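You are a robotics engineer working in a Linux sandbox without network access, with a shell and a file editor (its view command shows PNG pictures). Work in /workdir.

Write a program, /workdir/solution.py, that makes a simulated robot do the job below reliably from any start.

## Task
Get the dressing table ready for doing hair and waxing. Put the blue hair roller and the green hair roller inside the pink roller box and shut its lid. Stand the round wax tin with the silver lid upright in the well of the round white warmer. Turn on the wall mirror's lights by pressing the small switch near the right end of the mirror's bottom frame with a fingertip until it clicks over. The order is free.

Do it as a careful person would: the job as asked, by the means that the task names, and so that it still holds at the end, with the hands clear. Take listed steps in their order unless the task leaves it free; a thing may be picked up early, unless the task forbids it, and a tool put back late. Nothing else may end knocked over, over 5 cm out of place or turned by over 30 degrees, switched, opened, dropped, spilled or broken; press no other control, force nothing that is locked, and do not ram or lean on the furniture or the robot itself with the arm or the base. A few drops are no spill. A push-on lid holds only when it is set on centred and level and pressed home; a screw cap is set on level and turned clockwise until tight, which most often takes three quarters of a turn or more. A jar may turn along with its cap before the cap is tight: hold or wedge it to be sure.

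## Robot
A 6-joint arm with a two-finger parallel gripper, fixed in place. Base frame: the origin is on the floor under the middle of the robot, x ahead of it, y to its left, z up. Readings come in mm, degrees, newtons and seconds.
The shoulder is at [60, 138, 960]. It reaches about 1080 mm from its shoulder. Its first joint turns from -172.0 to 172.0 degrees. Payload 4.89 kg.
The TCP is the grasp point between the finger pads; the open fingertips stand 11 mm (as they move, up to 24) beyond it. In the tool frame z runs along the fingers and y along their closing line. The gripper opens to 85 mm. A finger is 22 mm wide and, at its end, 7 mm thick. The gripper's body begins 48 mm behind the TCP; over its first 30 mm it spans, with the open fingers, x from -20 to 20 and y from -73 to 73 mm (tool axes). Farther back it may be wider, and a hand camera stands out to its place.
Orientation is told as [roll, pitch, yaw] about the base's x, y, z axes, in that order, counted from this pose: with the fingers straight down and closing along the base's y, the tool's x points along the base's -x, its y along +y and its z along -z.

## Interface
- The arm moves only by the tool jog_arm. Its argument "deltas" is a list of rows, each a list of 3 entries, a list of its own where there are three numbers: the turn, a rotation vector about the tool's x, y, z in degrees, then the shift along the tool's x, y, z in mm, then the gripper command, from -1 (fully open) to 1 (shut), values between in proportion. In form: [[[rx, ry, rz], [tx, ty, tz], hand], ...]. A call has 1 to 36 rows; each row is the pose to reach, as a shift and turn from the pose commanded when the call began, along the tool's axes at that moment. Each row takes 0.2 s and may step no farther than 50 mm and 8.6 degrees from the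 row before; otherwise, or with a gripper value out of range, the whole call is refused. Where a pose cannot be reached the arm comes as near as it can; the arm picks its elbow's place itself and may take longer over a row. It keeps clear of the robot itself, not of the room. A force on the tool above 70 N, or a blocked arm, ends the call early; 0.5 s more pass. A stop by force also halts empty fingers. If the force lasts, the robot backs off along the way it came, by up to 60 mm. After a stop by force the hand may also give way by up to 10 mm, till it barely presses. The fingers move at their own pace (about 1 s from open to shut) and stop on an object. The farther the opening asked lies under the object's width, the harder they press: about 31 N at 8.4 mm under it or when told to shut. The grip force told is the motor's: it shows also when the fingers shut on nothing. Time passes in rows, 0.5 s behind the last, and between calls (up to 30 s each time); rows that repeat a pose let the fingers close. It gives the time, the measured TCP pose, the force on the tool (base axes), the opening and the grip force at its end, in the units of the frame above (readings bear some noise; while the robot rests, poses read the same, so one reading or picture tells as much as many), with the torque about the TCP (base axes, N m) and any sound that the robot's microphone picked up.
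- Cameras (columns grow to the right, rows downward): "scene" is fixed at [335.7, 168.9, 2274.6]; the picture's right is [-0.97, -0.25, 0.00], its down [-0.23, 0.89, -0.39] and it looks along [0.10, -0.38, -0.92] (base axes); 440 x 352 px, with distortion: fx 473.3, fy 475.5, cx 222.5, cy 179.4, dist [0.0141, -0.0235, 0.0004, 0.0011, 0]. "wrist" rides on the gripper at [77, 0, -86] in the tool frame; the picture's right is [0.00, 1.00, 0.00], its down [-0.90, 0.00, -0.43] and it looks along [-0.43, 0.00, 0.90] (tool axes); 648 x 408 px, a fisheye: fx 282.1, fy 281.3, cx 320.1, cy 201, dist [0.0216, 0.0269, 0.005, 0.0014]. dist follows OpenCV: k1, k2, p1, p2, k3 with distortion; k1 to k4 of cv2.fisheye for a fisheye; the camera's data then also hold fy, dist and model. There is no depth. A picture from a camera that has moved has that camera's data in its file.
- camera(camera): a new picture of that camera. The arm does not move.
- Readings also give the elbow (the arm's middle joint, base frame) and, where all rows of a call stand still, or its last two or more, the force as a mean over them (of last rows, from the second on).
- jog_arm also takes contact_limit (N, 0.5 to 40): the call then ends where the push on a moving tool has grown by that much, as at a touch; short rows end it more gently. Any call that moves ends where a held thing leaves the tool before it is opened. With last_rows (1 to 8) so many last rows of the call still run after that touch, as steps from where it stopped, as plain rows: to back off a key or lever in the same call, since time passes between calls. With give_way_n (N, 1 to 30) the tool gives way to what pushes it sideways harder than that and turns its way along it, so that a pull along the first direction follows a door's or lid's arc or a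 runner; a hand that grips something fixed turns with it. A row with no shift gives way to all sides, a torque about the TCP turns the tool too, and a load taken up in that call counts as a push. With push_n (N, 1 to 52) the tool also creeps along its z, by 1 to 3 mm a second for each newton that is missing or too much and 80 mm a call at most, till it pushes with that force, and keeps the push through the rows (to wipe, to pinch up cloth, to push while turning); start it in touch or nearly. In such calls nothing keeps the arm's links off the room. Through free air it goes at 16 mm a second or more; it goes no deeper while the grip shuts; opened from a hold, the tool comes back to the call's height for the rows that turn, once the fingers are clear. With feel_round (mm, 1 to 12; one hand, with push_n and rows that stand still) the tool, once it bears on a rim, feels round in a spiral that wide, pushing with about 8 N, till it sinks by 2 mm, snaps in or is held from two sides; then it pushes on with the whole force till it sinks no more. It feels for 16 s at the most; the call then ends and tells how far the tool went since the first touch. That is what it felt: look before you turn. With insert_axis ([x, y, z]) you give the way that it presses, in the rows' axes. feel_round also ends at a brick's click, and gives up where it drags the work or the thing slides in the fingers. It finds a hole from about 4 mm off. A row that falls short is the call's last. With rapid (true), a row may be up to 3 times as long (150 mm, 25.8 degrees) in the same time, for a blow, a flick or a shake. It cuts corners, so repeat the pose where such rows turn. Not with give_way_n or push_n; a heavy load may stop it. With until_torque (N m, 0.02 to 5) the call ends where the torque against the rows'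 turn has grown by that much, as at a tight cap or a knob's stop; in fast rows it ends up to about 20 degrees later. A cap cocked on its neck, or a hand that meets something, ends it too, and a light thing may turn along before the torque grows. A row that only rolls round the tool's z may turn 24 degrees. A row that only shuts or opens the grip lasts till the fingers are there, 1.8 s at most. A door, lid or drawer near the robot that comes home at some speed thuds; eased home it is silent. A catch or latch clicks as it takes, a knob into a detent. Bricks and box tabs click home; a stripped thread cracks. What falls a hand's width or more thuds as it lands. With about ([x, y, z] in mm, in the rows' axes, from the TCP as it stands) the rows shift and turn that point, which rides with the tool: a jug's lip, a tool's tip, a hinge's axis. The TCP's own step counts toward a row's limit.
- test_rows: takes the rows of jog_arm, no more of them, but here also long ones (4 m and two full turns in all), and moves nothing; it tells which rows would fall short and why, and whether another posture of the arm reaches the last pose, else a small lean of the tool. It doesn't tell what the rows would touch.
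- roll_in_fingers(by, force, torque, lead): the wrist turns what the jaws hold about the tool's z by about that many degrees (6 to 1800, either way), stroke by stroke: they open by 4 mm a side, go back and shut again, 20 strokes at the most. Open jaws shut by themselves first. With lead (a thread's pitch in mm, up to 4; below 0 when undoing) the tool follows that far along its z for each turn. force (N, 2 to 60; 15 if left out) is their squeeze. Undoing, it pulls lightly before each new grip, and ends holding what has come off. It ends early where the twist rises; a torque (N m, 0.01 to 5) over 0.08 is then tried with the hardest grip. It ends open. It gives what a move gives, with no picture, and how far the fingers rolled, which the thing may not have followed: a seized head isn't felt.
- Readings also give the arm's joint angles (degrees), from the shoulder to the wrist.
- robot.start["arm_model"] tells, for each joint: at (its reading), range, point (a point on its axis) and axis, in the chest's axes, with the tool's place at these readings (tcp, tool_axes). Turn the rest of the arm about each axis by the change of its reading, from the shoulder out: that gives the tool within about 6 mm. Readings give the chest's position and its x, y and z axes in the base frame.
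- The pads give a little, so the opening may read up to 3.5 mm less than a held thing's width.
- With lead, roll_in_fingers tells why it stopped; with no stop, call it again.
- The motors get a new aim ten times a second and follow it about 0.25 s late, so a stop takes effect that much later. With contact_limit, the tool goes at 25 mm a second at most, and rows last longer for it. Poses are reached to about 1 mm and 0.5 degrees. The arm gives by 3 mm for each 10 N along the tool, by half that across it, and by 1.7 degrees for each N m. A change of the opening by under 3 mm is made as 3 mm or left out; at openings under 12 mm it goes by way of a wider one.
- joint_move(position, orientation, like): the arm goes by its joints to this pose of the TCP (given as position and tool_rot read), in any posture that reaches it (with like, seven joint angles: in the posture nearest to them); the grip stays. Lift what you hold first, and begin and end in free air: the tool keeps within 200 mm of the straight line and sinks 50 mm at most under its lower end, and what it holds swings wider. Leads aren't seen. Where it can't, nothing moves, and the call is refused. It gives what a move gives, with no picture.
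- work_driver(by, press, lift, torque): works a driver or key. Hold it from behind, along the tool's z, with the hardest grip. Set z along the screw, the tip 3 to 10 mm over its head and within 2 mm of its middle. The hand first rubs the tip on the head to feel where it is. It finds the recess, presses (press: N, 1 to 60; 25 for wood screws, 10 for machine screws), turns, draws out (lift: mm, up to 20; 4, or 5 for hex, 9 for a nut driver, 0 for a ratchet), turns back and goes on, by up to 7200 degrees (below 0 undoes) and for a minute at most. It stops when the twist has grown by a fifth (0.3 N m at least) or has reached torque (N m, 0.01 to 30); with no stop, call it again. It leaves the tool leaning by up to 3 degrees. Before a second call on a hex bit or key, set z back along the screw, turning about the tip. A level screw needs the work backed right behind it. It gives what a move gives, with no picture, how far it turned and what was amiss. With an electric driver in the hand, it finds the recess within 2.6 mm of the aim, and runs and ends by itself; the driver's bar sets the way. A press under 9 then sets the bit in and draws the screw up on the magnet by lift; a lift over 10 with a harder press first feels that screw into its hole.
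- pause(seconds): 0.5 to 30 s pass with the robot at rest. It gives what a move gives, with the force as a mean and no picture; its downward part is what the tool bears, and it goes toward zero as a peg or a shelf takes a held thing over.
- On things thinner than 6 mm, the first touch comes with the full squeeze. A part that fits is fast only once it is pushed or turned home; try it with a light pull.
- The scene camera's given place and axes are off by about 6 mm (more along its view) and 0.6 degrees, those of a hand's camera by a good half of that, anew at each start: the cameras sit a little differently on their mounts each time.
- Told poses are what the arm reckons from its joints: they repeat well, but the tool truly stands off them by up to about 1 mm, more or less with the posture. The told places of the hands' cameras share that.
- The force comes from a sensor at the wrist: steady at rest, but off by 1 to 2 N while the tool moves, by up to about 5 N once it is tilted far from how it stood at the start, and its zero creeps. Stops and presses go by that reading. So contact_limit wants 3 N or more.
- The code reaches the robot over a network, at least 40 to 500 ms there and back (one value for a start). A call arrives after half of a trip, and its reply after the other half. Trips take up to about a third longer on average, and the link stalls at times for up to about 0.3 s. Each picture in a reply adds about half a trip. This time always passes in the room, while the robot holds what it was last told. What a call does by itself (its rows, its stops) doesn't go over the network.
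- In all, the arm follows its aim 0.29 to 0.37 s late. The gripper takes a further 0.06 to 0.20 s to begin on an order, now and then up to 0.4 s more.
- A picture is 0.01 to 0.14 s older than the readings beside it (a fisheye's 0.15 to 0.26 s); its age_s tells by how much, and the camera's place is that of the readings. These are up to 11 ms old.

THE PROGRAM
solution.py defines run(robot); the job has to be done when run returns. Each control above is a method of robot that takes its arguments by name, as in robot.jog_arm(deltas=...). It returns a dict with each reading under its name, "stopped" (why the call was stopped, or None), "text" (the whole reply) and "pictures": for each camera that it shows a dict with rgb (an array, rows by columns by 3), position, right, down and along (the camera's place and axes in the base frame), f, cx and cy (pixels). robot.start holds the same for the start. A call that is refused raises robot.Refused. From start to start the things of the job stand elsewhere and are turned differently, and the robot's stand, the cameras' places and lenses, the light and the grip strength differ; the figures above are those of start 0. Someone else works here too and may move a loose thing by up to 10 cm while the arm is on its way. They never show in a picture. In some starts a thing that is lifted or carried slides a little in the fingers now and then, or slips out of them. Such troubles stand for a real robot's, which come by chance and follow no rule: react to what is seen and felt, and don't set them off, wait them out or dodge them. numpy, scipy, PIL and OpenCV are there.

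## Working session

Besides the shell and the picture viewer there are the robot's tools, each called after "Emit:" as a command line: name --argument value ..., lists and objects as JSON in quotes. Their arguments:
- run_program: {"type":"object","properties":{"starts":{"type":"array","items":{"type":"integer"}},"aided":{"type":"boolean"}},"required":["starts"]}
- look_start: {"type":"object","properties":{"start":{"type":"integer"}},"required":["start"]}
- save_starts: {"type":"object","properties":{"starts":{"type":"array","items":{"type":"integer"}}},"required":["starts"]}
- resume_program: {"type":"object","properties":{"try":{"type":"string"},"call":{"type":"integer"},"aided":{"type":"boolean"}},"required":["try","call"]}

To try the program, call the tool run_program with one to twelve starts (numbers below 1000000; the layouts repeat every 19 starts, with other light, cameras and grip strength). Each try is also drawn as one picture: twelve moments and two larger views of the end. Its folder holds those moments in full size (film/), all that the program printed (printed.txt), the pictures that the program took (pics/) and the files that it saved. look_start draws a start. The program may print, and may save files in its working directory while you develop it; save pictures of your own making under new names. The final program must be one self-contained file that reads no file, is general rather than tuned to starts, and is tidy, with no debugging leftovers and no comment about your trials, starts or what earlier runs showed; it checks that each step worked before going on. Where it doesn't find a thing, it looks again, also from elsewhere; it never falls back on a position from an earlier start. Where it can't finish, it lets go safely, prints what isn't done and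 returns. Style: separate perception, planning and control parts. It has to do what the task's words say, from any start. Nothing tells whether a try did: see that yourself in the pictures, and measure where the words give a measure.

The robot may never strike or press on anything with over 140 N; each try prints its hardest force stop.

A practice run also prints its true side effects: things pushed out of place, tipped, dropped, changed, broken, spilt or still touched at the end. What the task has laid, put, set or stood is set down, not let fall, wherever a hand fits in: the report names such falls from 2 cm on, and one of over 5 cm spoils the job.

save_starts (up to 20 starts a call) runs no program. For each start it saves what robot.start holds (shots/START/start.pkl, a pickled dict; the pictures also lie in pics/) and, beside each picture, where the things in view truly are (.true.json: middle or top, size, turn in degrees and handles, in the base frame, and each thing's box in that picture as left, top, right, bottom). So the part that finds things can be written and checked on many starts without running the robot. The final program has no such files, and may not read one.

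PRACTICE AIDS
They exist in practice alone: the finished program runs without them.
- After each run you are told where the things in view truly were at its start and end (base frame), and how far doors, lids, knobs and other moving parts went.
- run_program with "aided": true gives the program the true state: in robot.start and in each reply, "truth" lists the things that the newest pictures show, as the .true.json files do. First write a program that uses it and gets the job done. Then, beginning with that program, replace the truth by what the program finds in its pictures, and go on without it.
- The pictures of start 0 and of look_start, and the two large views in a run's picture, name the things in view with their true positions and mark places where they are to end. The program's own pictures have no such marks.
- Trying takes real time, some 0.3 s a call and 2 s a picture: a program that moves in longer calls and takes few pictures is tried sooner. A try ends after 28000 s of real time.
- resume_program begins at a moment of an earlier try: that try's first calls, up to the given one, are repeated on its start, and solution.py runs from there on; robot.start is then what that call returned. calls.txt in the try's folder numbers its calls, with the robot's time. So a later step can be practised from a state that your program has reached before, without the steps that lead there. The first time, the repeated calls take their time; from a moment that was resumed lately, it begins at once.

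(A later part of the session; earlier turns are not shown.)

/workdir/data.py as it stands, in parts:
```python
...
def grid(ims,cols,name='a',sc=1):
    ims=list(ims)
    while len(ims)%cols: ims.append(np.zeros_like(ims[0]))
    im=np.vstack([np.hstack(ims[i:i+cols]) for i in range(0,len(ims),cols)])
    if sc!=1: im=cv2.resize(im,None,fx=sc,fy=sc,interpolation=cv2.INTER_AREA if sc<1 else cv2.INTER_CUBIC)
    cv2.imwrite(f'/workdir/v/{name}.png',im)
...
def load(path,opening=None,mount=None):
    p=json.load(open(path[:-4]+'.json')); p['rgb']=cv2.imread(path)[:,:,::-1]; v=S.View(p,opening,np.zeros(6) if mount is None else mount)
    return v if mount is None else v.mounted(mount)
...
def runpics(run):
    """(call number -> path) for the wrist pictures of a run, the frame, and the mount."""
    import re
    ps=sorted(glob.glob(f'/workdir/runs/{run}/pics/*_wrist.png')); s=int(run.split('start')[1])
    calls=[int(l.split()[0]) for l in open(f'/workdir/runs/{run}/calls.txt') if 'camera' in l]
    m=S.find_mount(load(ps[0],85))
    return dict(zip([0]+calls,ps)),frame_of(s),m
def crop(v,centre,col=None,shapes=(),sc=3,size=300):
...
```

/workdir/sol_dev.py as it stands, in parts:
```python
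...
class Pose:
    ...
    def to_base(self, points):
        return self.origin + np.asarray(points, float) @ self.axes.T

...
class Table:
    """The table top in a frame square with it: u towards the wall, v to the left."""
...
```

```bash
cd /workdir; cat src/34_mirror.py src/36_scene.py src/40_plan.py
```

```text
def find_mirror(views, table):
    """The mirror's frame, at the lower right corner of its face, from two views at different heights.

    Its bottom edge shows as a thin shadow under a plain, pale band. None if there is no such edge.
    """
    places = lattice(table.front + TABLE_DEPTH + np.arange(-150, 100, 2.0), TABLE_Z + np.arange(120, 650, 1.0))
    slopes, merits = np.arange(-1.5, 1.0, 0.002), []
    for view in views:
        u, v, z = table.frame.to_local(view.camera.origin)
        image, seen = view.rectified(view.grey, table.frame, u + 400, v + np.arange(-200, 201, 8.0), z + 400 * slopes)
        profile = np.ma.median(np.ma.array(image, mask=~seen), axis=0).filled(0.0)
        wall, shadow, *band = (np.interp((places[:, 1] + rise - z) / (places[:, 0] - u), slopes, profile)
                               for rise in (-25, -2.5, 3.5, 12, 21, 30, 39, 48))
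        merits.append((np.minimum(band[0] - shadow, 2 * (wall - shadow)) - 2 * np.std(band, axis=0)) / (band[0] + 0.3))
    best = (np.min(merits, axis=0) + np.mean(merits, axis=0)).argmax()
    if np.min(merits, axis=0)[best] < 0.04:
        return None
    middle = table.frame.to_local(views[0].camera.origin)[1]

    def placed(numbers):
        return Pose(table.frame.to_base([numbers[0], middle, numbers[1]]), table.frame.axes @ turn("z", numbers[2]))

    def model(numbers):
        edge = segment(*placed(numbers).to_base([[0, -250, 0], [0, 250, 0]]), 60)
        return [(view, *edge) for view in views]

    mirror = placed(fit_edges(model, [*places[best], 0.0], [5, 5, 1], (3, 2))[0])
    v = np.arange(0, -800, -2.0)
    image, seen = views[0].rectified(views[0].grey, mirror, 0, v, np.array([-2.5, 3.5]))
    step = ndimage.median_filter((image[:, 1] - image[:, 0]) / (image.sum(axis=1) + 0.1), 11)
    ended = np.flatnonzero((step < 0.4 * np.median(step[:60])) & seen.all(axis=1))
    return Pose(mirror.to_base([0, v[ended[0]], 0]), mirror.axes) if len(ended) else None


def find_switch(view, mirror):
    """The switch's foot: the one dark spot on the bottom band near its right end; None if unseen."""
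    v, z = np.arange(0, 300, 1.0), np.arange(4, MIRROR_BAND - 4, 1.0)
    image, seen = view.rectified(view.grey, mirror, -3, v, z)
    plain = np.ma.median(np.ma.array(image, mask=~seen), axis=0).filled(1.0)
    shade = np.where(seen, image / plain, 1.0).astype(np.float32)
    spot = cv2.GaussianBlur(np.abs(ndimage.median_filter(shade, (61, 1)) - shade), (0, 0), 3.0)
    spot[:25], spot[:, :8], spot[:, -8:] = 0, 0, 0
    i, j = np.unravel_index(spot.argmax(), spot.shape)
    labels = ndimage.label(spot > 0.5 * spot[i, j])[0]
    middle = ndimage.center_of_mass(spot, labels, labels[i, j])
    clear_cut = spot[i, j] > max(0.03, 1.8 * spot[np.abs(v - v[i]) > 30].max())
    return mirror.to_base([0, v[0] + middle[0], z[0] + middle[1]]) if clear_cut else None


def glare(view, mirror):
    """The brightness of the brightest bulb-sized spot on the frame's right side, relative to the bottom band."""
    side, seen = view.rectified(view.grey, mirror, -30, np.arange(-20, 50, 2.0), np.arange(MIRROR_BAND, 300, 2.0))
    band, band_seen = view.rectified(view.grey, mirror, 0, np.arange(80, 250, 4.0), np.arange(10, MIRROR_BAND - 10, 4.0))
    return ndimage.minimum_filter(side * seen, 12, mode="constant").max() / np.median(band[band_seen] if band_seen.any() else 1)


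@dataclass
class Scene:
    """What is known of the table. The loose things are cylinders, named "tin" or by their colour."""
    table: Table
    box: Pose
    lid_angle: float = LID_OPEN
    warmer: np.ndarray = None
    things: dict = field(default_factory=dict)

    def find(self, view, name, share=0.7):
        """Look for a loose thing anywhere on the table and note it; None if this view does not show it."""
        thing = self._find_tin(view) if name == "tin" else find_roller(view, name, self.table, self.box, share)
        if thing is not None:
            self.things[name] = thing
        return thing

    def refresh(self, view, but=None):
        """Note the loose things that this view shows whole."""
        rollers = ROLLERS_TO_STOW + ROLLERS_IN_BOX if self.lid_angle > 0 else ()
        for name in ("tin", *rollers):
            if name != but:
                self.find(view, name, share=0.95)

    def refit_box(self, view):
        box = fit_box(view, self.box)
        if box is None:
            rough = spot_box([view])
            box = None if rough is None else fit_box(view, rough)
        self.box = box or self.box
        return box

    def _find_tin(self, view):
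        def on_table(top):
            near_warmer = self.warmer is not None and np.linalg.norm((top - self.warmer)[:2]) < WARMER_RADIUS + 30
            return self.table.holds(top) and not over_box(self.box, top) and not near_warmer

        def in_well():
            return find_tin(view, level_frame(*self.warmer[:2], 0.0), WELL_FLOOR, [(-14, 14)] * 2, lambda top: True)

        return (self.warmer is not None and in_well()) or find_tin(view, self.table.frame, TABLE_Z, self.table.spans, on_table)

    def is_stowed(self, roller):
        """Whether a roller lies or stands in the tray, out of the way of the lid."""
        points = self.box.to_local(roller.rims(narrowing=3.0))
        return bool((np.abs(points[:, :2]) < [TRAY_DEPTH + 2, TRAY_WIDTH + 2]).all() and lid_gap(points).min() > 3
                    and points[:, 2].min() < TRAY_FLOOR + 8)

    def is_seated(self, tin):
        return bool(np.linalg.norm((tin.top - self.warmer)[:2]) < WELL_RADIUS - TIN_RADIUS + 2
                    and abs(tin.top[2] - WELL_FLOOR - TIN_HEIGHT) < 8)


def lid_gap(points):
    """How far points of the box frame stay inside the room that the closing lid leaves them."""
    rise = np.maximum(points[..., 2] - HINGE_Z, 0)
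    return np.minimum(LID_LENGTH - np.hypot(HINGE_U - points[..., 0], rise), LID_HEIGHT + 4 - rise)


def lid_cover(view, box, angle):
    """How much of the lid's colour shows where its top would be at this angle."""
    top = lattice(np.linspace(-LID_LENGTH + 15, -15, 8), np.linspace(-75, 75, 12), [LID_HEIGHT])
    pixels = view.project(lid_frame(box, angle).to_base(top))
    return view.sample(view.colour("mauve"), pixels).sum() / max(view.sees(pixels).sum(), 1)


# ======================================================================================
# Planning
# ======================================================================================

HOVER_Z = TABLE_Z + 135.0
PAD_DEPTH = 14.0  # how far from the fingertips' end a thing is gripped
AMPLE, TIGHT = 15.0, 1.5  # gaps beside the hand: the one aimed for and the least allowed


class Setback(Exception):
    """A step did not go as planned."""


@dataclass
class Hand:
    """A pose of the TCP whose closing line is level; negative pitch points the fingers ahead."""
    position: np.ndarray
    yaw: float
    pitch: float = 0.0

    @classmethod
    def of(cls, tool):
        yaw = np.degrees(np.arctan2(-tool.axes[0, 1], tool.axes[1, 1]))
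        ahead, _, rise = turn("z", -yaw) @ tool.axes[:, 2]
        return cls(tool.origin, yaw, np.degrees(np.arctan2(-ahead, -rise)))

    @classmethod
    def within(cls, frame, place, yaw=0.0, pitch=0.0):
        return cls(frame.to_base(place), frame.yaw + yaw, pitch)

    @property
    def tool(self):
        return Pose(self.position, turn("z", self.yaw) @ turn("y", self.pitch) @ FINGERS_DOWN)

    def moved(self, shift):
        return replace(self, position=self.position + shift)

    def at_height(self, height):
        return replace(self, position=np.r_[self.position[:2], height])

    def bringing(self, point):
        """The pose that brings a point of the tool frame to this pose's position."""
        return self.moved(-self.tool.axes @ point)

    def towards(self, goal, step, swing=7.0):
        """Poses on the straight way to a goal, no more than a step and a swing apart."""
        yaw, pitch = goal.yaw - self.yaw, goal.pitch - self.pitch
        count = max(np.linalg.norm(goal.position - self.position) / step, np.hypot(yaw, pitch) / swing, 1)
        return [Hand(self.position + (goal.position - self.position) * share, self.yaw + yaw * share, self.pitch + pitch * share)
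                for share in np.linspace(0, 1, int(np.ceil(count)) + 1)[1:]]


def hand_points(opening):
    """Points on the fingers, body, camera and wrist, in the tool frame."""
    blocks = [*hand_blocks(opening), np.array([(38, -35, -135), (105, 35, -72)])]
    grids = [lattice(*(np.linspace(a, b, 3) for a, b in zip(low, high))) for low, high in blocks]
    wrist = [circle(np.array([0, 0, z]), radius, count=12)[0] for z, radius in ((-165, 46), (-205, 62), (-280, 62))]
    return np.vstack(grids + wrist)


def obstacles(scene, without=None):
    """All that the hand must not touch. Whatever lies beyond the table's left and back edges counts as solid."""
    table, box, far = scene.table, scene.box, 3000.0
    wall_u, wall_v = TRAY_DEPTH + TRAY_WALL, TRAY_WIDTH + TRAY_WALL
    shapes = [Block(table.frame, (-far, -far, 0), (far, far, TABLE_Z)),
              Block(table.frame, (-far, table.left + 15, 0), (far, far, far)),
              Block(table.frame, (table.front + TABLE_DEPTH - 25, -far, 0), (far, far, far)),
              Block(box, (BOX_FRONT, -BOX_SIDE, TABLE_Z), (BOX_BACK, BOX_SIDE, TRAY_FLOOR)),
              Block(box, (BOX_FRONT - 22, -72, TABLE_Z), (BOX_FRONT, -38, LEDGE_TOP - 8)),
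              Block(lid_frame(box, scene.lid_angle), (-LID_LENGTH - LID_TAB, -BOX_SIDE, 0), (0, BOX_SIDE, LID_HEIGHT))]
    for side in (-1, 1):
        (u0, u1), (v0, v1) = sorted((side * TRAY_DEPTH, side * wall_u)), sorted((side * TRAY_WIDTH, side * wall_v))
        shapes += [Block(box, (u0, -wall_v, TRAY_FLOOR), (u1, wall_v, TRAY_RIM)),
                   Block(box, (-wall_u, v0, TRAY_FLOOR), (wall_u, v1, TRAY_RIM))]
    if scene.warmer is not None:
        shapes += [standing(*scene.warmer[:2], TABLE_Z, WARMER_RADIUS + 3, WARMER_TOP - TABLE_Z),
                   Block(level_frame(*scene.warmer[:2], table.frame.yaw), (-WARMER_RADIUS - 24, -14, TABLE_Z), (0, 14, TABLE_Z + 54))]
    return shapes + [thing for name, thing in scene.things.items() if name != without]


def gaps(shapes, clouds):
    """The least distance of each cloud of points from each shape: clouds by shapes."""
    return np.stack([shape.distance(clouds).min(axis=-1) for shape in shapes], axis=-1)


def crowding(gap):
    """The cost of these gaps: nothing where all are ample, a great deal where one is too tight."""
    return (np.maximum(AMPLE - gap, 0) ** 2).sum(axis=-1) + 1e4 * np.maximum(TIGHT - gap, 0).sum(axis=-1)


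def lookouts(scene):
    """Poses from which the hand camera sees the box and the table round it."""
    return [Hand.within(scene.box, place, yaw, pitch) for place, yaw, pitch in (
        ((-170, -110, TABLE_Z + 320), 0, 10), ((-60, -130, TABLE_Z + 300), 0, 10), ((-190, -10, TABLE_Z + 260), 20, 5),
        ((-130, -300, TABLE_Z + 300), 0, 10), ((40, -200, TABLE_Z + 300), -20, -10), ((-100, -520, TABLE_Z + 320), 0, 0))]


def tray_lookouts(scene):
    return [Hand.within(scene.box, (u, v, TABLE_Z + 220)) for u, v in ((-10, -10), (-40, -60), (10, 30))]


def well_lookouts(scene):
    return [Hand(scene.warmer + scene.table.frame.axes @ offset, scene.table.frame.yaw + yaw)
            for offset, yaw in (((0, 0, 110), 0), ((50, -30, 150), -30), ((20, 0, 190), 30))]


def plan_route(scene, start, goal, opening, load=None):
    """Poses that lead to a goal: straight if that is clear, else up, across and down, no higher than needed."""
    points = hand_points(opening)
    if load is not None:
        points = np.vstack([points, start.tool.to_local(scene.things[load].skin())])
    shapes = obstacles(scene, without=load)

    def gap(first, last):
        return gaps(shapes, np.array([hand.tool.to_base(points) for hand in [first, *first.towards(last, 15, 10)]])).min()

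    if gap(start, goal) > 2 * AMPLE:
        return [goal]
    best = None
    for height in max(start.position[2], goal.position[2]) + np.arange(0, 200, 8.0):
        route = [start.at_height(height), goal.at_height(height), goal]
        room = min(gap(*route[:2]), AMPLE - 2)
        if best is None or room > best[0] + 0.5:
            best = room, route
        if room >= AMPLE - 2:
            break
    if best[0] < 0:
        raise Setback("there is no clear way for the hand")
    return best[1]


def plan_grasp(scene, name, near_yaw):
    """The pose and the opening with which the hand comes straight down on a thing with the most room."""
    thing, square = scene.things[name], scene.table.frame.yaw
    width = 2 * thing.radius
    if thing.upright:
        places, yaws = [thing.top - (16 if name == "tin" else 12) * thing.axis], square + np.arange(-100, 101, 10)
    else:
        places = [thing.centre + 3 * UP + along * thing.axis for along in (0, -10, 10, -19, 19)]
        heading = np.degrees(np.arctan2(thing.axis[1], thing.axis[0]))
        yaws = [yaw for yaw in heading + 180 * np.arange(-2, 3) if abs(yaw - square) <= 110]
    pitches, openings = ((0,), (FULL_OPENING,)) if name == "tin" else ((0, -12, 12, -22, 22), (width + 24, width + 12))
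    options, costs = [], []
    for opening in openings:
        points = hand_points(opening)
        hands = [(Hand(place, yaw, pitch).bringing([0, 0, tip_reach(width) - PAD_DEPTH]), np.linalg.norm(place - places[0]))
                 for place in places for yaw in yaws for pitch in pitches]
        clouds = np.array([hand.tool.to_base(points) for hand, _ in hands])
        gap = np.min([gaps(obstacles(scene, without=name), clouds + rise * UP) for rise in (0, 18, 45)], axis=0)
        liking = [0.1 * abs(hand.yaw - near_yaw) + 1.2 * abs(hand.pitch) + 1.5 * off_middle for hand, off_middle in hands]
        options += [(hand, opening, least) for (hand, _), least in zip(hands, gap.min(axis=1))]
        costs += list(crowding(gap) + liking + 6 * (openings[0] - opening))
    hand, opening, least = options[np.argmin(costs)]
    if least < -2:
        raise Setback("there is no room for the fingers")
    return hand, opening


def squared_pitch(hand, thing):
    """The pitch nearest to straight down at which a held thing stands upright or lies level."""
    across, _, along = thing.axis @ hand.tool.axes
    return (45 - np.degrees(np.arctan2(across, along))) % 90 - 45


def plan_stowing(scene, name, hand):
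    """The pose at which the held roller rests in the tray with the most room for it and the fingers."""
    roller, box = scene.things[name], scene.box
    pitch, centre = squared_pitch(hand, roller), hand.tool.to_local(roller.centre)
    body, fingers = hand.tool.to_local(roller.skin()[::2]), hand_points(2 * ROLLER_RADIUS + 12)
    shapes, options, costs = obstacles(scene, without=name), [], []
    spots = lattice(np.arange(-36, 37, 6), np.arange(-72, 73, 6), [0])
    for yaw in (0, -45, 45, -90, 90):
        pose = Hand.within(box, (0, 0, 0), yaw, pitch).bringing(centre)
        pose = pose.moved(UP * (TRAY_FLOOR - pose.tool.to_base(body)[:, 2].min()))
        lid_room = lid_gap(box.to_local(pose.tool.to_base(body)) + spots[:, None]).min(axis=1)
        fitting, lid_room = spots[lid_room > 8], lid_room[lid_room > 8]
        cloud = np.vstack([pose.tool.to_base(body) + (TIGHT + 1) * UP, pose.tool.to_base(fingers)])
        gap = gaps(shapes, cloud + (fitting @ box.axes.T)[:, None])
        options += [(pose.moved(box.axes @ spot), least) for spot, least in zip(fitting, gap.min(axis=1))]
        # Keeping left of the middle, by the rollers already there, leaves the wider room for the next one.
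        liking = 0.1 * abs(pose.yaw - hand.yaw) + 0.1 * abs(yaw) + 0.15 * np.abs(fitting[:, 1] - 30)
        costs += list(crowding(np.c_[gap, lid_room]) + liking)
    if not costs or options[np.argmin(costs)][1] < -2:
        raise Setback("there is no room in the box")
    return options[np.argmin(costs)][0]


def plan_seating(scene, hand):
    """The pose at which the held tin stands on the middle of the well's floor."""
    tin = scene.things["tin"]
    foot = hand.tool.to_local(2 * tin.centre - tin.top)
    yaw = np.clip(hand.yaw, scene.table.frame.yaw - 45, scene.table.frame.yaw + 45)
    return Hand(np.r_[scene.warmer[:2], WELL_FLOOR], yaw, squared_pitch(hand, tin)).bringing(foot)


LID_PITCH = -25.0  # leans the hand away from the wall and the mirror


def pushing_edge(frame, place):
    """The pose in which the lowest edge of the shut, leaning fingertips is at a place."""
    return Hand(place, frame.yaw, LID_PITCH).bringing([11, 0, tip_reach(0)])


def plan_lid_stroke(box):
    """Poses that draw the lid by its tab from behind its open place until it is nearly shut."""
    tab = [-LID_LENGTH - 7, 0, LID_HEIGHT + 1]
    return [pushing_edge(box, lid_frame(box, angle).to_base(tab)) for angle in np.linspace(LID_OPEN + 8, 5, 18)]


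def plan_lid_press(box):
    """The pose in which the fingertips just touch the front of the shut lid."""
    return pushing_edge(box, lid_frame(box, 0).to_base([-LID_LENGTH + 20, 0, LID_HEIGHT]))


def mirror_lookouts(table):
    """Pairs of poses, one over the other, from which the hand camera faces the wall."""
    return [[Hand.within(table.frame, (table.front + 220, table.left - TABLE_WIDTH / 2 + aside, TABLE_Z + rise), pitch=-60)
             for rise in rises] for aside, rises in ((0, (370, 490)), (-130, (330, 450)), (130, (420, 540)))]


def switch_lookouts(mirror, switch):
    return [Hand(switch + mirror.axes @ offset, mirror.yaw, -65) for offset in ((-115, -30, 25), (-150, -45, 35), (-130, 30, 30))]


def fingertip_pose(mirror, place):
    """The pose in which the shut fingertips, pointing at the mirror, end at a place."""
    return Hand(place, mirror.yaw, -78).bringing([0, 0, tip_reach(0) + 2.3])
```

```bash
cd /workdir; cat src/50_control.py src/60_job.py devtail.py
```

```text
# ======================================================================================
# Control
# ======================================================================================

ROW_TIME, MOST_ROWS = 0.2, 36
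FAST, CARRYING, SLOW, CREEPING = 220.0, 140.0, 25.0, 8.0  # speeds


class Arm:
    """Turns hand poses into robot calls and keeps the latest readings."""

    def __init__(self, robot):
        self.robot, self.asked, self.mounts = robot, FULL_OPENING, []
        self._note(robot.start)

    def _note(self, reading):
        axes = Rotation.from_euler("xyz", reading["tool_rot"], degrees=True).as_matrix() @ FINGERS_DOWN
        self.tool = Pose(np.array(reading["position"], float), axes)
        self.hand, self.width = Hand.of(self.tool), reading["grip_width"]
        self.force = np.array(reading.get("mean force") or reading["ft_force"], float)
        self.clicked = "heard:" in reading["text"] and "click" in reading["text"].split("heard:")[1]

    def _follow(self, hands, touch=None):
        """Pass through these poses, one to a row. True if a touch ended the motion."""
        limit = {} if touch is None else {"contact_limit": touch}
        grip = float(np.clip(1 - 2 * self.asked / FULL_OPENING, -1, 1))
        for first in range(0, len(hands), MOST_ROWS):
            rows = [[Rotation.from_matrix(self.tool.axes.T @ hand.tool.axes).as_rotvec(degrees=True).tolist(),
                     self.tool.to_local(hand.position).tolist(), grip] for hand in hands[first:first + MOST_ROWS]]
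            try:
                reading = self.robot.jog_arm(deltas=rows, **limit)
            except self.robot.Refused as refusal:
                raise Setback(f"a motion was refused: {refusal}") from refusal
            self._note(reading)
            if reading["stopped"] and limit and "as was asked" in reading["stopped"]:
                return True
            if reading["stopped"]:
                raise Setback(reading["stopped"])
        if np.linalg.norm(self.tool.origin - hands[-1].position) > 8:
            raise Setback("the arm fell short of its goal")
        return False

    def _path(self, legs):
        hands = [self.hand]
        for goal, speed in legs:
            hands += hands[-1].towards(goal, speed * ROW_TIME)
        return hands[1:]

    def move(self, *goals, speed=FAST, opening=None):
        """Go through these poses in free air and come to rest."""
        self.asked = self.asked if opening is None else opening
        self._follow(self._path([(goal, speed) for goal in goals]) + [goals[-1]] * 2)

    def feel(self, *goals, speed=SLOW, touch=4.0):
        """Go through these poses until something is touched; tells whether it was."""
        return self._follow(self._path([(goal, speed) for goal in goals]), touch)

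    def land(self, goal, beyond, touch=4.0):
        """Go straight to a pose, creeping at last and up to some way beyond it.

        Gives how far short of the pose the touch came, or None if there was none.
        """
        way = goal.position - self.hand.position
        ahead = unit(way)
        legs = [(goal.moved(-ahead * min(7.0, np.linalg.norm(way))), SLOW), (goal.moved(ahead * beyond), CREEPING)]
        return (goal.position - self.hand.position) @ ahead if self._follow(self._path(legs), touch) else None

    def set_opening(self, opening):
        self.asked = opening
        self._follow([self.hand] * 3)

    def holds(self, width):
        return self.asked < width - 4 and abs(self.width - width + 1) < 4.5

    def view_of(self, picture):
        """A hand picture as a view. The first few with open fingers tell how the camera really sits."""
        if self.width > FULL_OPENING - 1 and len(self.mounts) < 3:
            mount = find_mount(View(picture, self.width))
            self.mounts += [] if mount is None else [mount]
        return View(picture, self.width, np.median(self.mounts or [np.zeros(6)], axis=0))

    def look(self):
        return self.view_of(self.robot.camera(camera="wrist")["pictures"]["wrist"])

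    def look_from_above(self):
        return View(self.robot.camera(camera="scene")["pictures"]["scene"])


# ======================================================================================
# The job
# ======================================================================================

class Job:
    """The steps of the job. Each looks first, acts, checks its result and raises Setback if that is wanting."""

    def __init__(self, robot):
        self.arm, self.start = Arm(robot), robot.start
        self.scene, self.tray_known = None, False
        self.held = None  # the name of the thing in the fingers and the pose at which it was taken
        self.unlit_glare, self.switch_clicked = None, False

    # ---- getting about and looking ----

    def travel(self, goal, opening=FULL_OPENING):
        self.arm.move(*plan_route(self.scene, self.arm.hand, goal, FULL_OPENING), opening=opening)

    def look_from(self, pose):
        self.travel(pose)
        return self.arm.look()

    def sight_box(self):
        """The box's rough frame, from the first pictures or from more with the hand turned about."""
        pictures, first = self.start["pictures"], self.arm.hand
        box = spot_box([View(pictures["scene"]), self.arm.view_of(pictures["wrist"])])
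        for yaw, pitch in ((0, -20), (45, -20), (-45, -20), (90, -15), (-90, -15)):
            if box is not None:
                break
            self.arm.move(Hand(first.position, yaw, pitch))
            box = spot_box([self.arm.look_from_above(), self.arm.look()])
        if box is None:
            raise Setback("the roller box is not to be seen")
        return box

    def survey(self):
        """Find the box, the table, the warmer and the loose things."""
        scene = Scene(None, self.sight_box())
        for pose in lookouts(scene):
            self.arm.move(pose)
            view = self.arm.look()
            if scene.refit_box(view) is not None and scene.table is None:
                scene.table = find_table(view, scene.box)
            if scene.table is not None:
                self.scene = scene
                scene.warmer = find_warmer(view, scene.table)
                scene.refresh(view)
                if scene.warmer is not None:
                    return
        if self.scene is None:
            raise Setback("the table is not to be made out")

    def search(self, name):
        """Find a loose thing afresh, from one lookout after another."""
        self.scene.things.pop(name, None)
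        for pose in lookouts(self.scene) + tray_lookouts(self.scene):
            view = self.look_from(pose)
            self.scene.refresh(view, but=name)
            if self.scene.find(view, name) is not None:
                return
        raise Setback("it is not to be seen")

    # ---- handling loose things ----

    def hover_over(self, name):
        """Come to rest over a thing, following it if it has moved, and give the grasp for it."""
        yaw = self.scene.table.frame.yaw
        for _ in range(5):
            expected = self.scene.things[name]
            grasp, _ = plan_grasp(self.scene, name, yaw)
            view = self.look_from(grasp.at_height(max(HOVER_Z, expected.top[2] + 75)))
            self.scene.refresh(view, but=name)
            thing, yaw = self.scene.find(view, name), grasp.yaw
            if thing is None:
                self.search(name)
            elif np.linalg.norm(thing.centre - expected.centre) < 12:
                return plan_grasp(self.scene, name, yaw)
        raise Setback("it was not where it had been seen")

    def take(self, name, grasp, opening):
        """Come down on a thing from above and grip it."""
        arm, thing = self.arm, self.scene.things[name]
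        clear = grasp.at_height(thing.rims()[:, 2].max() + tip_reach(opening) + 10)
        arm.move(grasp.at_height(arm.hand.position[2]), clear, speed=CARRYING, opening=opening)
        if arm.feel(grasp):
            raise Setback("the fingers met something on the way down")
        arm.set_opening(2 * thing.radius - 10)
        if not arm.holds(2 * thing.radius):
            raise Setback("the fingers did not close on it")
        self.held = name, grasp

    def carry(self, goal):
        """Take the held thing to a pose and look at it there. Gives the view and how far it has shifted in the fingers."""
        arm, name = self.arm, self.held[0]
        before = arm.tool
        try:
            arm.move(*plan_route(self.scene, arm.hand, goal, arm.width, load=name), speed=CARRYING)
        finally:
            self.scene.things[name] = self.scene.things[name].carried(before, arm.tool)
        view, expected = arm.look(), self.scene.things[name]
        seen = find_held_tin(view, expected) if name == "tin" else find_held_roller(view, name, expected)
        if not arm.holds(2 * expected.radius):
            raise Setback("it slipped out of the fingers")
        self.scene.things[name] = seen = seen or expected
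        return view, np.linalg.norm(seen.centre - expected.centre) + np.linalg.norm(seen.axis - expected.axis) * seen.length / 2

    def set_down(self, goal, slack):
        """Lower the held thing until it rests. False, and lifted again, if it stops more than a slack too high."""
        arm, name = self.arm, self.held[0]
        above, before = arm.hand, arm.tool
        arm.move(goal.at_height(above.position[2]), speed=CARRYING)
        short = arm.land(goal, beyond=8)
        if short is None or short > slack:
            arm.move(goal.at_height(above.position[2]), speed=2 * SLOW)
        self.scene.things[name] = self.scene.things[name].carried(before, arm.tool)
        return short is not None and short <= slack

    def release(self, play):
        """Open the fingers by this much and draw them up off the thing."""
        arm = self.arm
        arm.set_opening(min(arm.width + play, FULL_OPENING))
        self.held = None
        arm.move(arm.hand.moved(45 * UP), speed=3 * SLOW)

    def let_go(self):
        """After a setback: put what is held back where it came from, and draw the hand clear."""
        arm = self.arm
        if self.held is not None:
            name, grasp = self.held
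            if arm.holds(2 * self.scene.things[name].radius):
                self.carry(grasp.moved(30 * UP))
                arm.land(grasp, beyond=10)
            del self.scene.things[name]
            self.held = None
        if arm.hand.pitch < -45:
            arm.move(arm.hand.moved(-50 * arm.tool.axes[:, 2]), speed=3 * SLOW)
        elif arm.hand.position[2] < HOVER_Z + 80:
            self.release(12)

    # ---- the steps ----

    def inspect_tray(self, expecting=None):
        """See exactly where the box stands and what is in it, from more sides if an expected roller is not made out."""
        scene = self.scene
        for pose in tray_lookouts(scene):
            view = self.look_from(pose)
            box = scene.refit_box(view)
            scene.refresh(view, but=expecting)
            roller = expecting and scene.find(view, expecting)
            if box is not None and (expecting is None or roller is not None and scene.is_stowed(roller)):
                return
        raise Setback("the box is not to be made out" if expecting is None else "it is not seen inside the box")

    def lower_into_tray(self, colour):
        place = plan_stowing(self.scene, colour, self.arm.hand)
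        for _ in range(3):
            if self.carry(place.moved((TRAY_RIM - TRAY_FLOOR + AMPLE) * UP))[1] > 4:
                place = plan_stowing(self.scene, colour, self.arm.hand)
            if self.set_down(place, slack=12):
                return self.release(12)
        raise Setback("it did not come to rest in the box")

    def stow_roller(self, colour):
        scene = self.scene
        if colour not in scene.things:
            self.search(colour)
        if not scene.is_stowed(scene.things[colour]):
            if not self.tray_known:
                self.inspect_tray()
            grasp, opening = self.hover_over(colour)
            if not scene.is_stowed(scene.things[colour]):
                self.tray_known = False
                self.take(colour, grasp, opening)
                self.lower_into_tray(colour)
        del scene.things[colour]
        self.inspect_tray(expecting=colour)
        self.tray_known = True

    def shut_lid(self):
        scene, arm = self.scene, self.arm
        stroke, press = plan_lid_stroke(scene.box), plan_lid_press(scene.box)
        over_tab = stroke[0].moved(-55 * stroke[0].tool.axes[:, 2])
        self.travel(over_tab, opening=0.0)
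        if arm.feel(stroke[0]):
            raise Setback("the fingers met something behind the lid")
        arm.move(*stroke[1:-3], speed=3 * SLOW)
        arm.feel(*stroke[-3:], touch=8.0)
        arm.move(arm.hand.moved(25 * UP), press.at_height(arm.hand.position[2] + 25), speed=CARRYING)
        short = arm.land(press, beyond=12, touch=8.0)
        arm.move(press.moved(50 * UP), speed=CARRYING)
        view = self.look_from(tray_lookouts(scene)[0].moved(40 * UP))
        if short is None or short > 4 or lid_cover(view, scene.box, 0) <= lid_cover(view, scene.box, LID_OPEN):
            raise Setback("the lid did not come down all the way")
        scene.lid_angle = 0.0

    def lower_into_well(self):
        scene, arm = self.scene, self.arm
        for _ in range(3):
            view, _ = self.carry(plan_seating(scene, arm.hand).moved((WARMER_TOP - WELL_FLOOR + AMPLE) * UP))
            rim = fit_warmer(view, scene.warmer, hidden=scene.things["tin"])
            if rim is None:
                raise Setback("the warmer is not where it was seen")
            scene.warmer = rim
            if self.set_down(plan_seating(scene, arm.hand), slack=15):
                return self.release(7)
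        raise Setback("it did not go down into the well")

    def seat_tin(self):
        scene = self.scene
        self.locate_warmer()
        self.search("tin")
        if not scene.is_seated(scene.things["tin"]):
            self.take("tin", *self.hover_over("tin"))
            self.lower_into_well()
        for pose in well_lookouts(scene):
            tin = scene.find(self.look_from(pose), "tin")
            if tin is not None and scene.is_seated(tin):
                return
        raise Setback("it is not seen standing in the well")

    def locate_warmer(self):
        for pose in lookouts(self.scene):
            rim = find_warmer(self.look_from(pose), self.scene.table)
            if rim is not None:
                self.scene.warmer = rim
                return
        raise Setback("the warmer is not to be seen")

    def find_switch(self):
        """The mirror's frame, the switch's foot, and the pose and view from which that was seen close up."""
        for poses in mirror_lookouts(self.scene.table):
            views = [self.look_from(pose) for pose in poses]
            mirror = find_mirror(views, self.scene.table)
            rough = None if mirror is None else find_switch(views[0], mirror)
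            for pose in [] if rough is None else switch_lookouts(mirror, rough):
                view = self.look_from(pose)
                switch = find_switch(view, mirror)
                if switch is not None:
                    return mirror, switch, pose, view
        raise Setback("the mirror's switch is not to be seen")

    def flip_switch(self, mirror, switch, side):
        """Push the switch's lever over from one side (1: the left) with a fingertip; tells whether it clicked."""
        arm, ahead, aside = self.arm, mirror.axes[:, 0], side * mirror.axes[:, 1]
        beside = fingertip_pose(mirror, switch + 32 * aside)
        arm.move(beside.moved(-40 * ahead), beside.moved(-22 * ahead), opening=0.0)
        short = arm.land(beside, beyond=15)
        if short is None:
            raise Setback("the fingertip did not find the mirror's frame")
        beside = beside.moved(-(short + 5) * ahead)
        arm.move(beside, speed=SLOW)
        for gap in np.arange(14, -3, -2.0):
            blocked = arm.feel(beside.moved((gap - 32) * aside), speed=2 * CREEPING, touch=7.0)
            clicked = arm.clicked
            if clicked or blocked or arm.force @ aside > 8:
                break
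        arm.move(beside, beside.moved(-50 * ahead), speed=3 * SLOW)
        return clicked

    def light_mirror(self):
        mirror, switch, pose, view = self.find_switch()
        self.unlit_glare = self.unlit_glare or glare(view, mirror)
        for side in (1, -1):
            self.switch_clicked = self.switch_clicked or self.flip_switch(mirror, switch, side)
            if glare(self.look_from(pose), mirror) > 1.12 * self.unlit_glare:
                return
        raise Setback("the bulbs are not seen to be lit")

    def attempt(self, what, step, *details, tries=3):
        """Try a step a few times, letting go safely after each setback; tells whether it worked."""
        for _ in range(tries):
            try:
                step(*details)
                return True
            except Setback as setback:
                print(f"{what}: {setback}")
            try:
                self.let_go()
            except Setback as setback:
                print(f"letting go: {setback}")
        return False


def run(robot):
    job = Job(robot)
    if not job.attempt("survey", job.survey, tries=2):
        print("Not done: rollers, lid, wax tin and mirror lights.")
        return
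    done = {f"{colour} roller": job.attempt(f"{colour} roller", job.stow_roller, colour, tries=5) for colour in ROLLERS_TO_STOW}
    done["lid"] = job.attempt("lid", job.shut_lid)
    done["wax tin"] = job.attempt("wax tin", job.seat_tin, tries=5)
    done["mirror lights"] = job.attempt("mirror lights", job.light_mirror)
    job.attempt("withdrawing", job.travel, lookouts(job.scene)[0])
    left = [what for what, worked in done.items() if not worked]
    print("Not done: " + ", ".join(left) + "." if left else "All done.")


# ---- development logging (not part of the final program) ----
import time as _time
_L = open("log.txt", "w"); _J = {}
def _p(*a):
    print(f"[{_J.get('clock',0):5.1f} c{_J.get('n',0)}]", *a, file=_L, flush=True)
def _loc(p):
    j = _J.get("job"); F = _J.get("F") or (j.scene.table.frame if j and j.scene else None)
    return (F.to_local(p) if F else np.asarray(p)).round(1).tolist()
def _fmt(r):
    if isinstance(r, Cylinder): return f"{_loc(r.centre)} tilt {np.degrees(np.arccos(min(1,abs(r.axis[2])))):.0f}"
    if isinstance(r, Hand): return f"{_loc(r.position)} y{r.yaw:.0f} p{r.pitch:.0f}"
    if isinstance(r, Pose): return f"{_loc(r.origin)} y{r.yaw:.2f}"
    if isinstance(r, np.ndarray): return str(_loc(r))
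    if isinstance(r, tuple): return " ".join(map(_fmt, r))
    if isinstance(r, (float, np.floating)): return f"{r:.2f}"
    return "" if isinstance(r, (View, Scene, Job, Arm, Table)) else str(r)
def _wrap(owner, name, args=True):
    f = owner[name] if isinstance(owner, dict) else getattr(owner, name)
    def g(*a, **k):
        t = _time.process_time(); r = f(*a, **k); t = _time.process_time() - t
        _p(name, *[x for x in a if isinstance(x, str)], "->", _fmt(r), f"({t:.1f}s)" if t > .3 else ""); return r
    owner.__setitem__(name, g) if isinstance(owner, dict) else setattr(owner, name, g)
for _n in "find_held_roller find_held_tin fit_warmer fit_box find_mirror find_switch glare lid_cover plan_grasp plan_stowing plan_seating".split(): _wrap(globals(), _n)
_wrap(Scene, "find"); _wrap(Arm, "land")
class _Robot:
    def __init__(s, r): s.r, s.start, s.Refused, s.seen = r, r.start, r.Refused, {}; s.truth(r.start)
    def truth(s, x):
        for t in x.get("truth") or []:
            if t["name"] == "roller box" and "F" not in _J: _J["F"] = level_frame(t["top"][0], t["top"][1], t["yaw"] + 90)
        out = []
        for t in x.get("truth") or []:
            if t["name"] in ("hair roller", "honey wax tin", "honey wax tin lid", "hot roller box", "wax warmer"):
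                key = (t["name"], *t["centre"], t.get("tilt"))
                if key not in s.seen: s.seen[key] = 1; out.append(f"{t['name'][-6:]} {[round(c) for c in _loc(t['centre'])]} t{t.get('tilt')}")
        if out: _p("   TRUE", "; ".join(out))
    def jog_arm(s, **k):
        x = s.r.jog_arm(**k); _J["clock"] = x["clock"]; _J["n"] = _J.get("n", 0) + 1
        heard = x["text"].split("heard:")[1].split("\n")[0][:60] if "heard:" in x["text"] else ""
        stop = "" if not x["stopped"] else "touch" if "as was asked" in x["stopped"] else x["stopped"]
        if stop or heard or abs(x["grip_force"]) > 3: _p("   jog", _loc(x["position"]), "w", x["grip_width"], x["grip_force"], "F", x["ft_force"], stop, heard)
        return x
    def camera(s, **k):
        x = s.r.camera(**k); _J["n"] = _J.get("n", 0) + 1; s.truth(x); return x
    def __getattr__(s, n): return getattr(s.r, n)
_init, _run = Job.__init__, run
def _i(s, r): _J["job"] = s; _init(s, r)
Job.__init__ = _i
def run(robot): _run(_Robot(robot))
```

```bash
cd /workdir; cat data.py t8.py ed.py; ls; ls runs
```

```text
import pickle,glob,numpy as np,cv2,json,importlib
import sol_dev as S
from scipy.spatial.transform import Rotation as Rot
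def tool(x): return S.Pose(np.array(x['position'],float),Rot.from_euler('xyz',x['tool_rot'],degrees=True).as_matrix()@S.FINGERS_DOWN)
def sets():
    for f in sorted(glob.glob('/workdir/runs/006_*/log.pkl')):
        d=pickle.load(open(f,'rb')); F=S.level_frame(d['o'][0],d['o'][1],d['a'])
        V={n:S.View(p,l['grip_width']) for n,l,p,t in d['log']}
        yield f.split('/')[-2],F,V,d
def starts(ids=None):
    ids=ids or sorted(int(x.split('/')[-1]) for x in glob.glob('/workdir/shots/*'))
    for s in ids:
        d=pickle.load(open(f'/workdir/shots/{s}/start.pkl','rb'))
        th=json.load(open(f'/workdir/shots/{s}/pics/000_scene.true.json'))['things']
        b=[t for t in th if t['name']=='roller box'][0]
        yield s,S.level_frame(b['top'][0],b['top'][1],b['yaw']+90),S.View(d['pictures']['scene']),S.View(d['pictures']['wrist'],d['grip_width']),th
def show(v,g=150): return np.ascontiguousarray(np.clip(v.rgb[:,:,::-1]*g,0,255).astype(np.uint8))
def grid(ims,cols,name='a',sc=1):
    ims=list(ims)
    while len(ims)%cols: ims.append(np.zeros_like(ims[0]))
    im=np.vstack([np.hstack(ims[i:i+cols]) for i in range(0,len(ims),cols)])
    if sc!=1: im=cv2.resize(im,None,fx=sc,fy=sc,interpolation=cv2.INTER_AREA if sc<1 else cv2.INTER_CUBIC)
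    cv2.imwrite(f'/workdir/v/{name}.png',im)
def ortho(v,F,z,ur,vr,res=1.,img=None):
    u,w=np.meshgrid(np.arange(ur[1],ur[0],-res),np.arange(vr[1],vr[0],-res),indexing='ij')
    px=v.project(F.to_base(np.stack([u,w,np.full(u.shape,z)],-1)))
    return v.sample(show(v) if img is None else img,px).astype(np.uint8)
def load(path,opening=None,mount=None):
    p=json.load(open(path[:-4]+'.json')); p['rgb']=cv2.imread(path)[:,:,::-1]; v=S.View(p,opening,np.zeros(6) if mount is None else mount)
    return v if mount is None else v.mounted(mount)
def frame_of(s):
    th=json.load(open(f'/workdir/shots/{s%19}/pics/000_scene.true.json'))['things']
    b=[t for t in th if t['name']=='roller box'][0]
    return S.level_frame(b['top'][0],b['top'][1],b['yaw']+90)
def runpics(run):
    """(call number -> path) for the wrist pictures of a run, the frame, and the mount."""
    import re
    ps=sorted(glob.glob(f'/workdir/runs/{run}/pics/*_wrist.png')); s=int(run.split('start')[1])
    calls=[int(l.split()[0]) for l in open(f'/workdir/runs/{run}/calls.txt') if 'camera' in l]
    m=S.find_mount(load(ps[0],85))
    return dict(zip([0]+calls,ps)),frame_of(s),m
def crop(v,centre,col=None,shapes=(),sc=3,size=300):
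    p=v.project(centre); h=size/2; A=np.float32([[sc,0,h-sc*p[0]],[0,sc,h-sc*p[1]]])
    im=cv2.warpAffine(np.clip(np.sqrt(v.rgb[:,:,::-1])*200,0,255).astype(np.uint8),A,(size,size),flags=cv2.INTER_CUBIC)
    for m,c in ((~v.clear,(255,128,0)),)+(((v.colour(col)>0.5,(0,255,255)),) if col else ()):
        cs,_=cv2.findContours(cv2.warpAffine(m.astype(np.uint8),A,(size,size),flags=cv2.INTER_NEAREST),cv2.RETR_LIST,cv2.CHAIN_APPROX_NONE); cv2.drawContours(im,cs,-1,c,1)
    for r in shapes:
        for q in v.project(r.rims()): cv2.circle(im,tuple(int(x) for x in (A@[*q,1]).round()),1,(0,0,255),-1)
    return im
from data import *
import time
ims=[]
def pr(F,r): return None if r is None else (F.to_local(r.centre).round().tolist(),round(float(np.degrees(np.arccos(abs(r.axis[2]))))))
for run,cs in (('010_start2',(17,19,23,34,38,40,42)),('010_start4',(53,57,61,63,88,92,94))):
    P,F,m=runpics(run); T=S.Table(F,-317,127)
    for c in cs:
        v=load(P[c],85,m); t=time.time(); R={k:S.find_roller(v,k,T,F,0.7) for k in ('blue','green','pink','purple')}
        print(c,*[f'{k[0]}{pr(F,r)}' for k,r in R.items() if r],round(time.time()-t,1))
for c in (47,68,73,78,83):
    v=load(P[c],31,m); e=S.roller_at(v.tool.origin-[0,0,28.5]); r=S.find_held_roller(v,'green',e); print(c,pr(F,r))
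    ims.append(crop(v,v.tool.origin,'green',[r] if r else [],sc=1.4))
grid(ims,5)
def sub(path,*pairs):
    path='/workdir/src/'+path; s=open(path).read()
    for a,b in zip(pairs[::2],pairs[1::2]):
        assert s.count(a)==1,(path,s.count(a),a[:80]); s=s.replace(a,b)
    open(path,'w').write(s)
def between(path,a,b,new):
    path='/workdir/src/'+path; s=open(path).read(); i=s.index(a); j=s.index(b,i) if b else len(s)
    open(path,'w').write(s[:i]+new+s[j:])
build.sh
data.py
dev.py
devtail.py
ed.py
lib0.py
m1.py
mont.py
mounts.pkl
pics
runs
sheet.py
shots
sol_dev.py
solution.py
src
start0
summ.py
t1.py
t10.py
t2.py
t3.py
t4.py
t5.py
t6.py
t7.py
t8.py
t9.py
tinfeat.pkl
v
002_start1
003_start1
004_start1
005_start1
006_start0
006_start3
006_start5
006_start7
008_start1
009_start0
010_start1
010_start2
010_start3
010_start4
010_start5
010_start6
```

```bash
cd /workdir; cat > t11.py <<'E'
from data import *
ims=[]
for run,cs in (('010_start2',(17,19,23,38)),('010_start4',(53,57,63,94))):
    P,F,m=runpics(run); T=S.Table(F,-317,127)
    for c in cs:
        v=load(P[c],85,m)
        ims.append(crop(v,F.to_base([10,25,860]),'pink',[],sc=1.5,size=380))
grid(ims,4)
E
python t11.py; python t8.py 2>&1 | head -14; python t11.py
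```

```text
17 b([-23.0, 60.0, 860.0], 0) p([25.0, 59.0, 860.0], 0) 1.4
19 b([-23.0, 60.0, 860.0], 0) p([25.0, 59.0, 860.0], 0) 1.0
23 b([-22.0, 60.0, 860.0], 0) p([28.0, 59.0, 860.0], 0) 1.5
34 b([-23.0, 61.0, 860.0], 0) p([59.0, -1.0, 811.0], 0) p([25.0, 59.0, 860.0], 0) 1.2
38 b([-24.0, 61.0, 860.0], 0) g([-191.0, -37.0, 811.0], 0) p([24.0, 60.0, 860.0], 0) 1.4
40 b([-23.0, 61.0, 860.0], 0) p([25.0, 59.0, 860.0], 0) 1.3
42 b([-23.0, 60.0, 860.0], 0) p([28.0, 59.0, 860.0], 0) 1.2
53 b([-27.0, -6.0, 860.0], 0) g([-25.0, 60.0, 860.0], 0) p([27.0, -1.0, 860.0], 0) p([24.0, 60.0, 860.0], 0) 1.0
57 b([-27.0, -4.0, 860.0], 0) g([-19.0, 72.0, 845.0], 90) 1.0
61 b([-27.0, -6.0, 860.0], 0) g([-25.0, 60.0, 860.0], 0) p([26.0, 60.0, 860.0], 0) 1.6
63 b([-26.0, -7.0, 860.0], 0) g([-28.0, 57.0, 870.0], 2) p([25.0, 60.0, 860.0], 0) 1.5
88 b([-27.0, -6.0, 860.0], 0) g([-24.0, 60.0, 860.0], 0) p([26.0, -0.0, 860.0], 0) p([24.0, 60.0, 860.0], 0) 1.3
92 b([-27.0, -7.0, 860.0], 0) g([-24.0, 59.0, 860.0], 0) p([60.0, 62.0, 811.0], 0) 1.9
94 b([-26.0, -7.0, 860.0], 0) g([-29.0, 55.0, 873.0], 1) p([25.0, 59.0, 860.0], 0) 1.8
```

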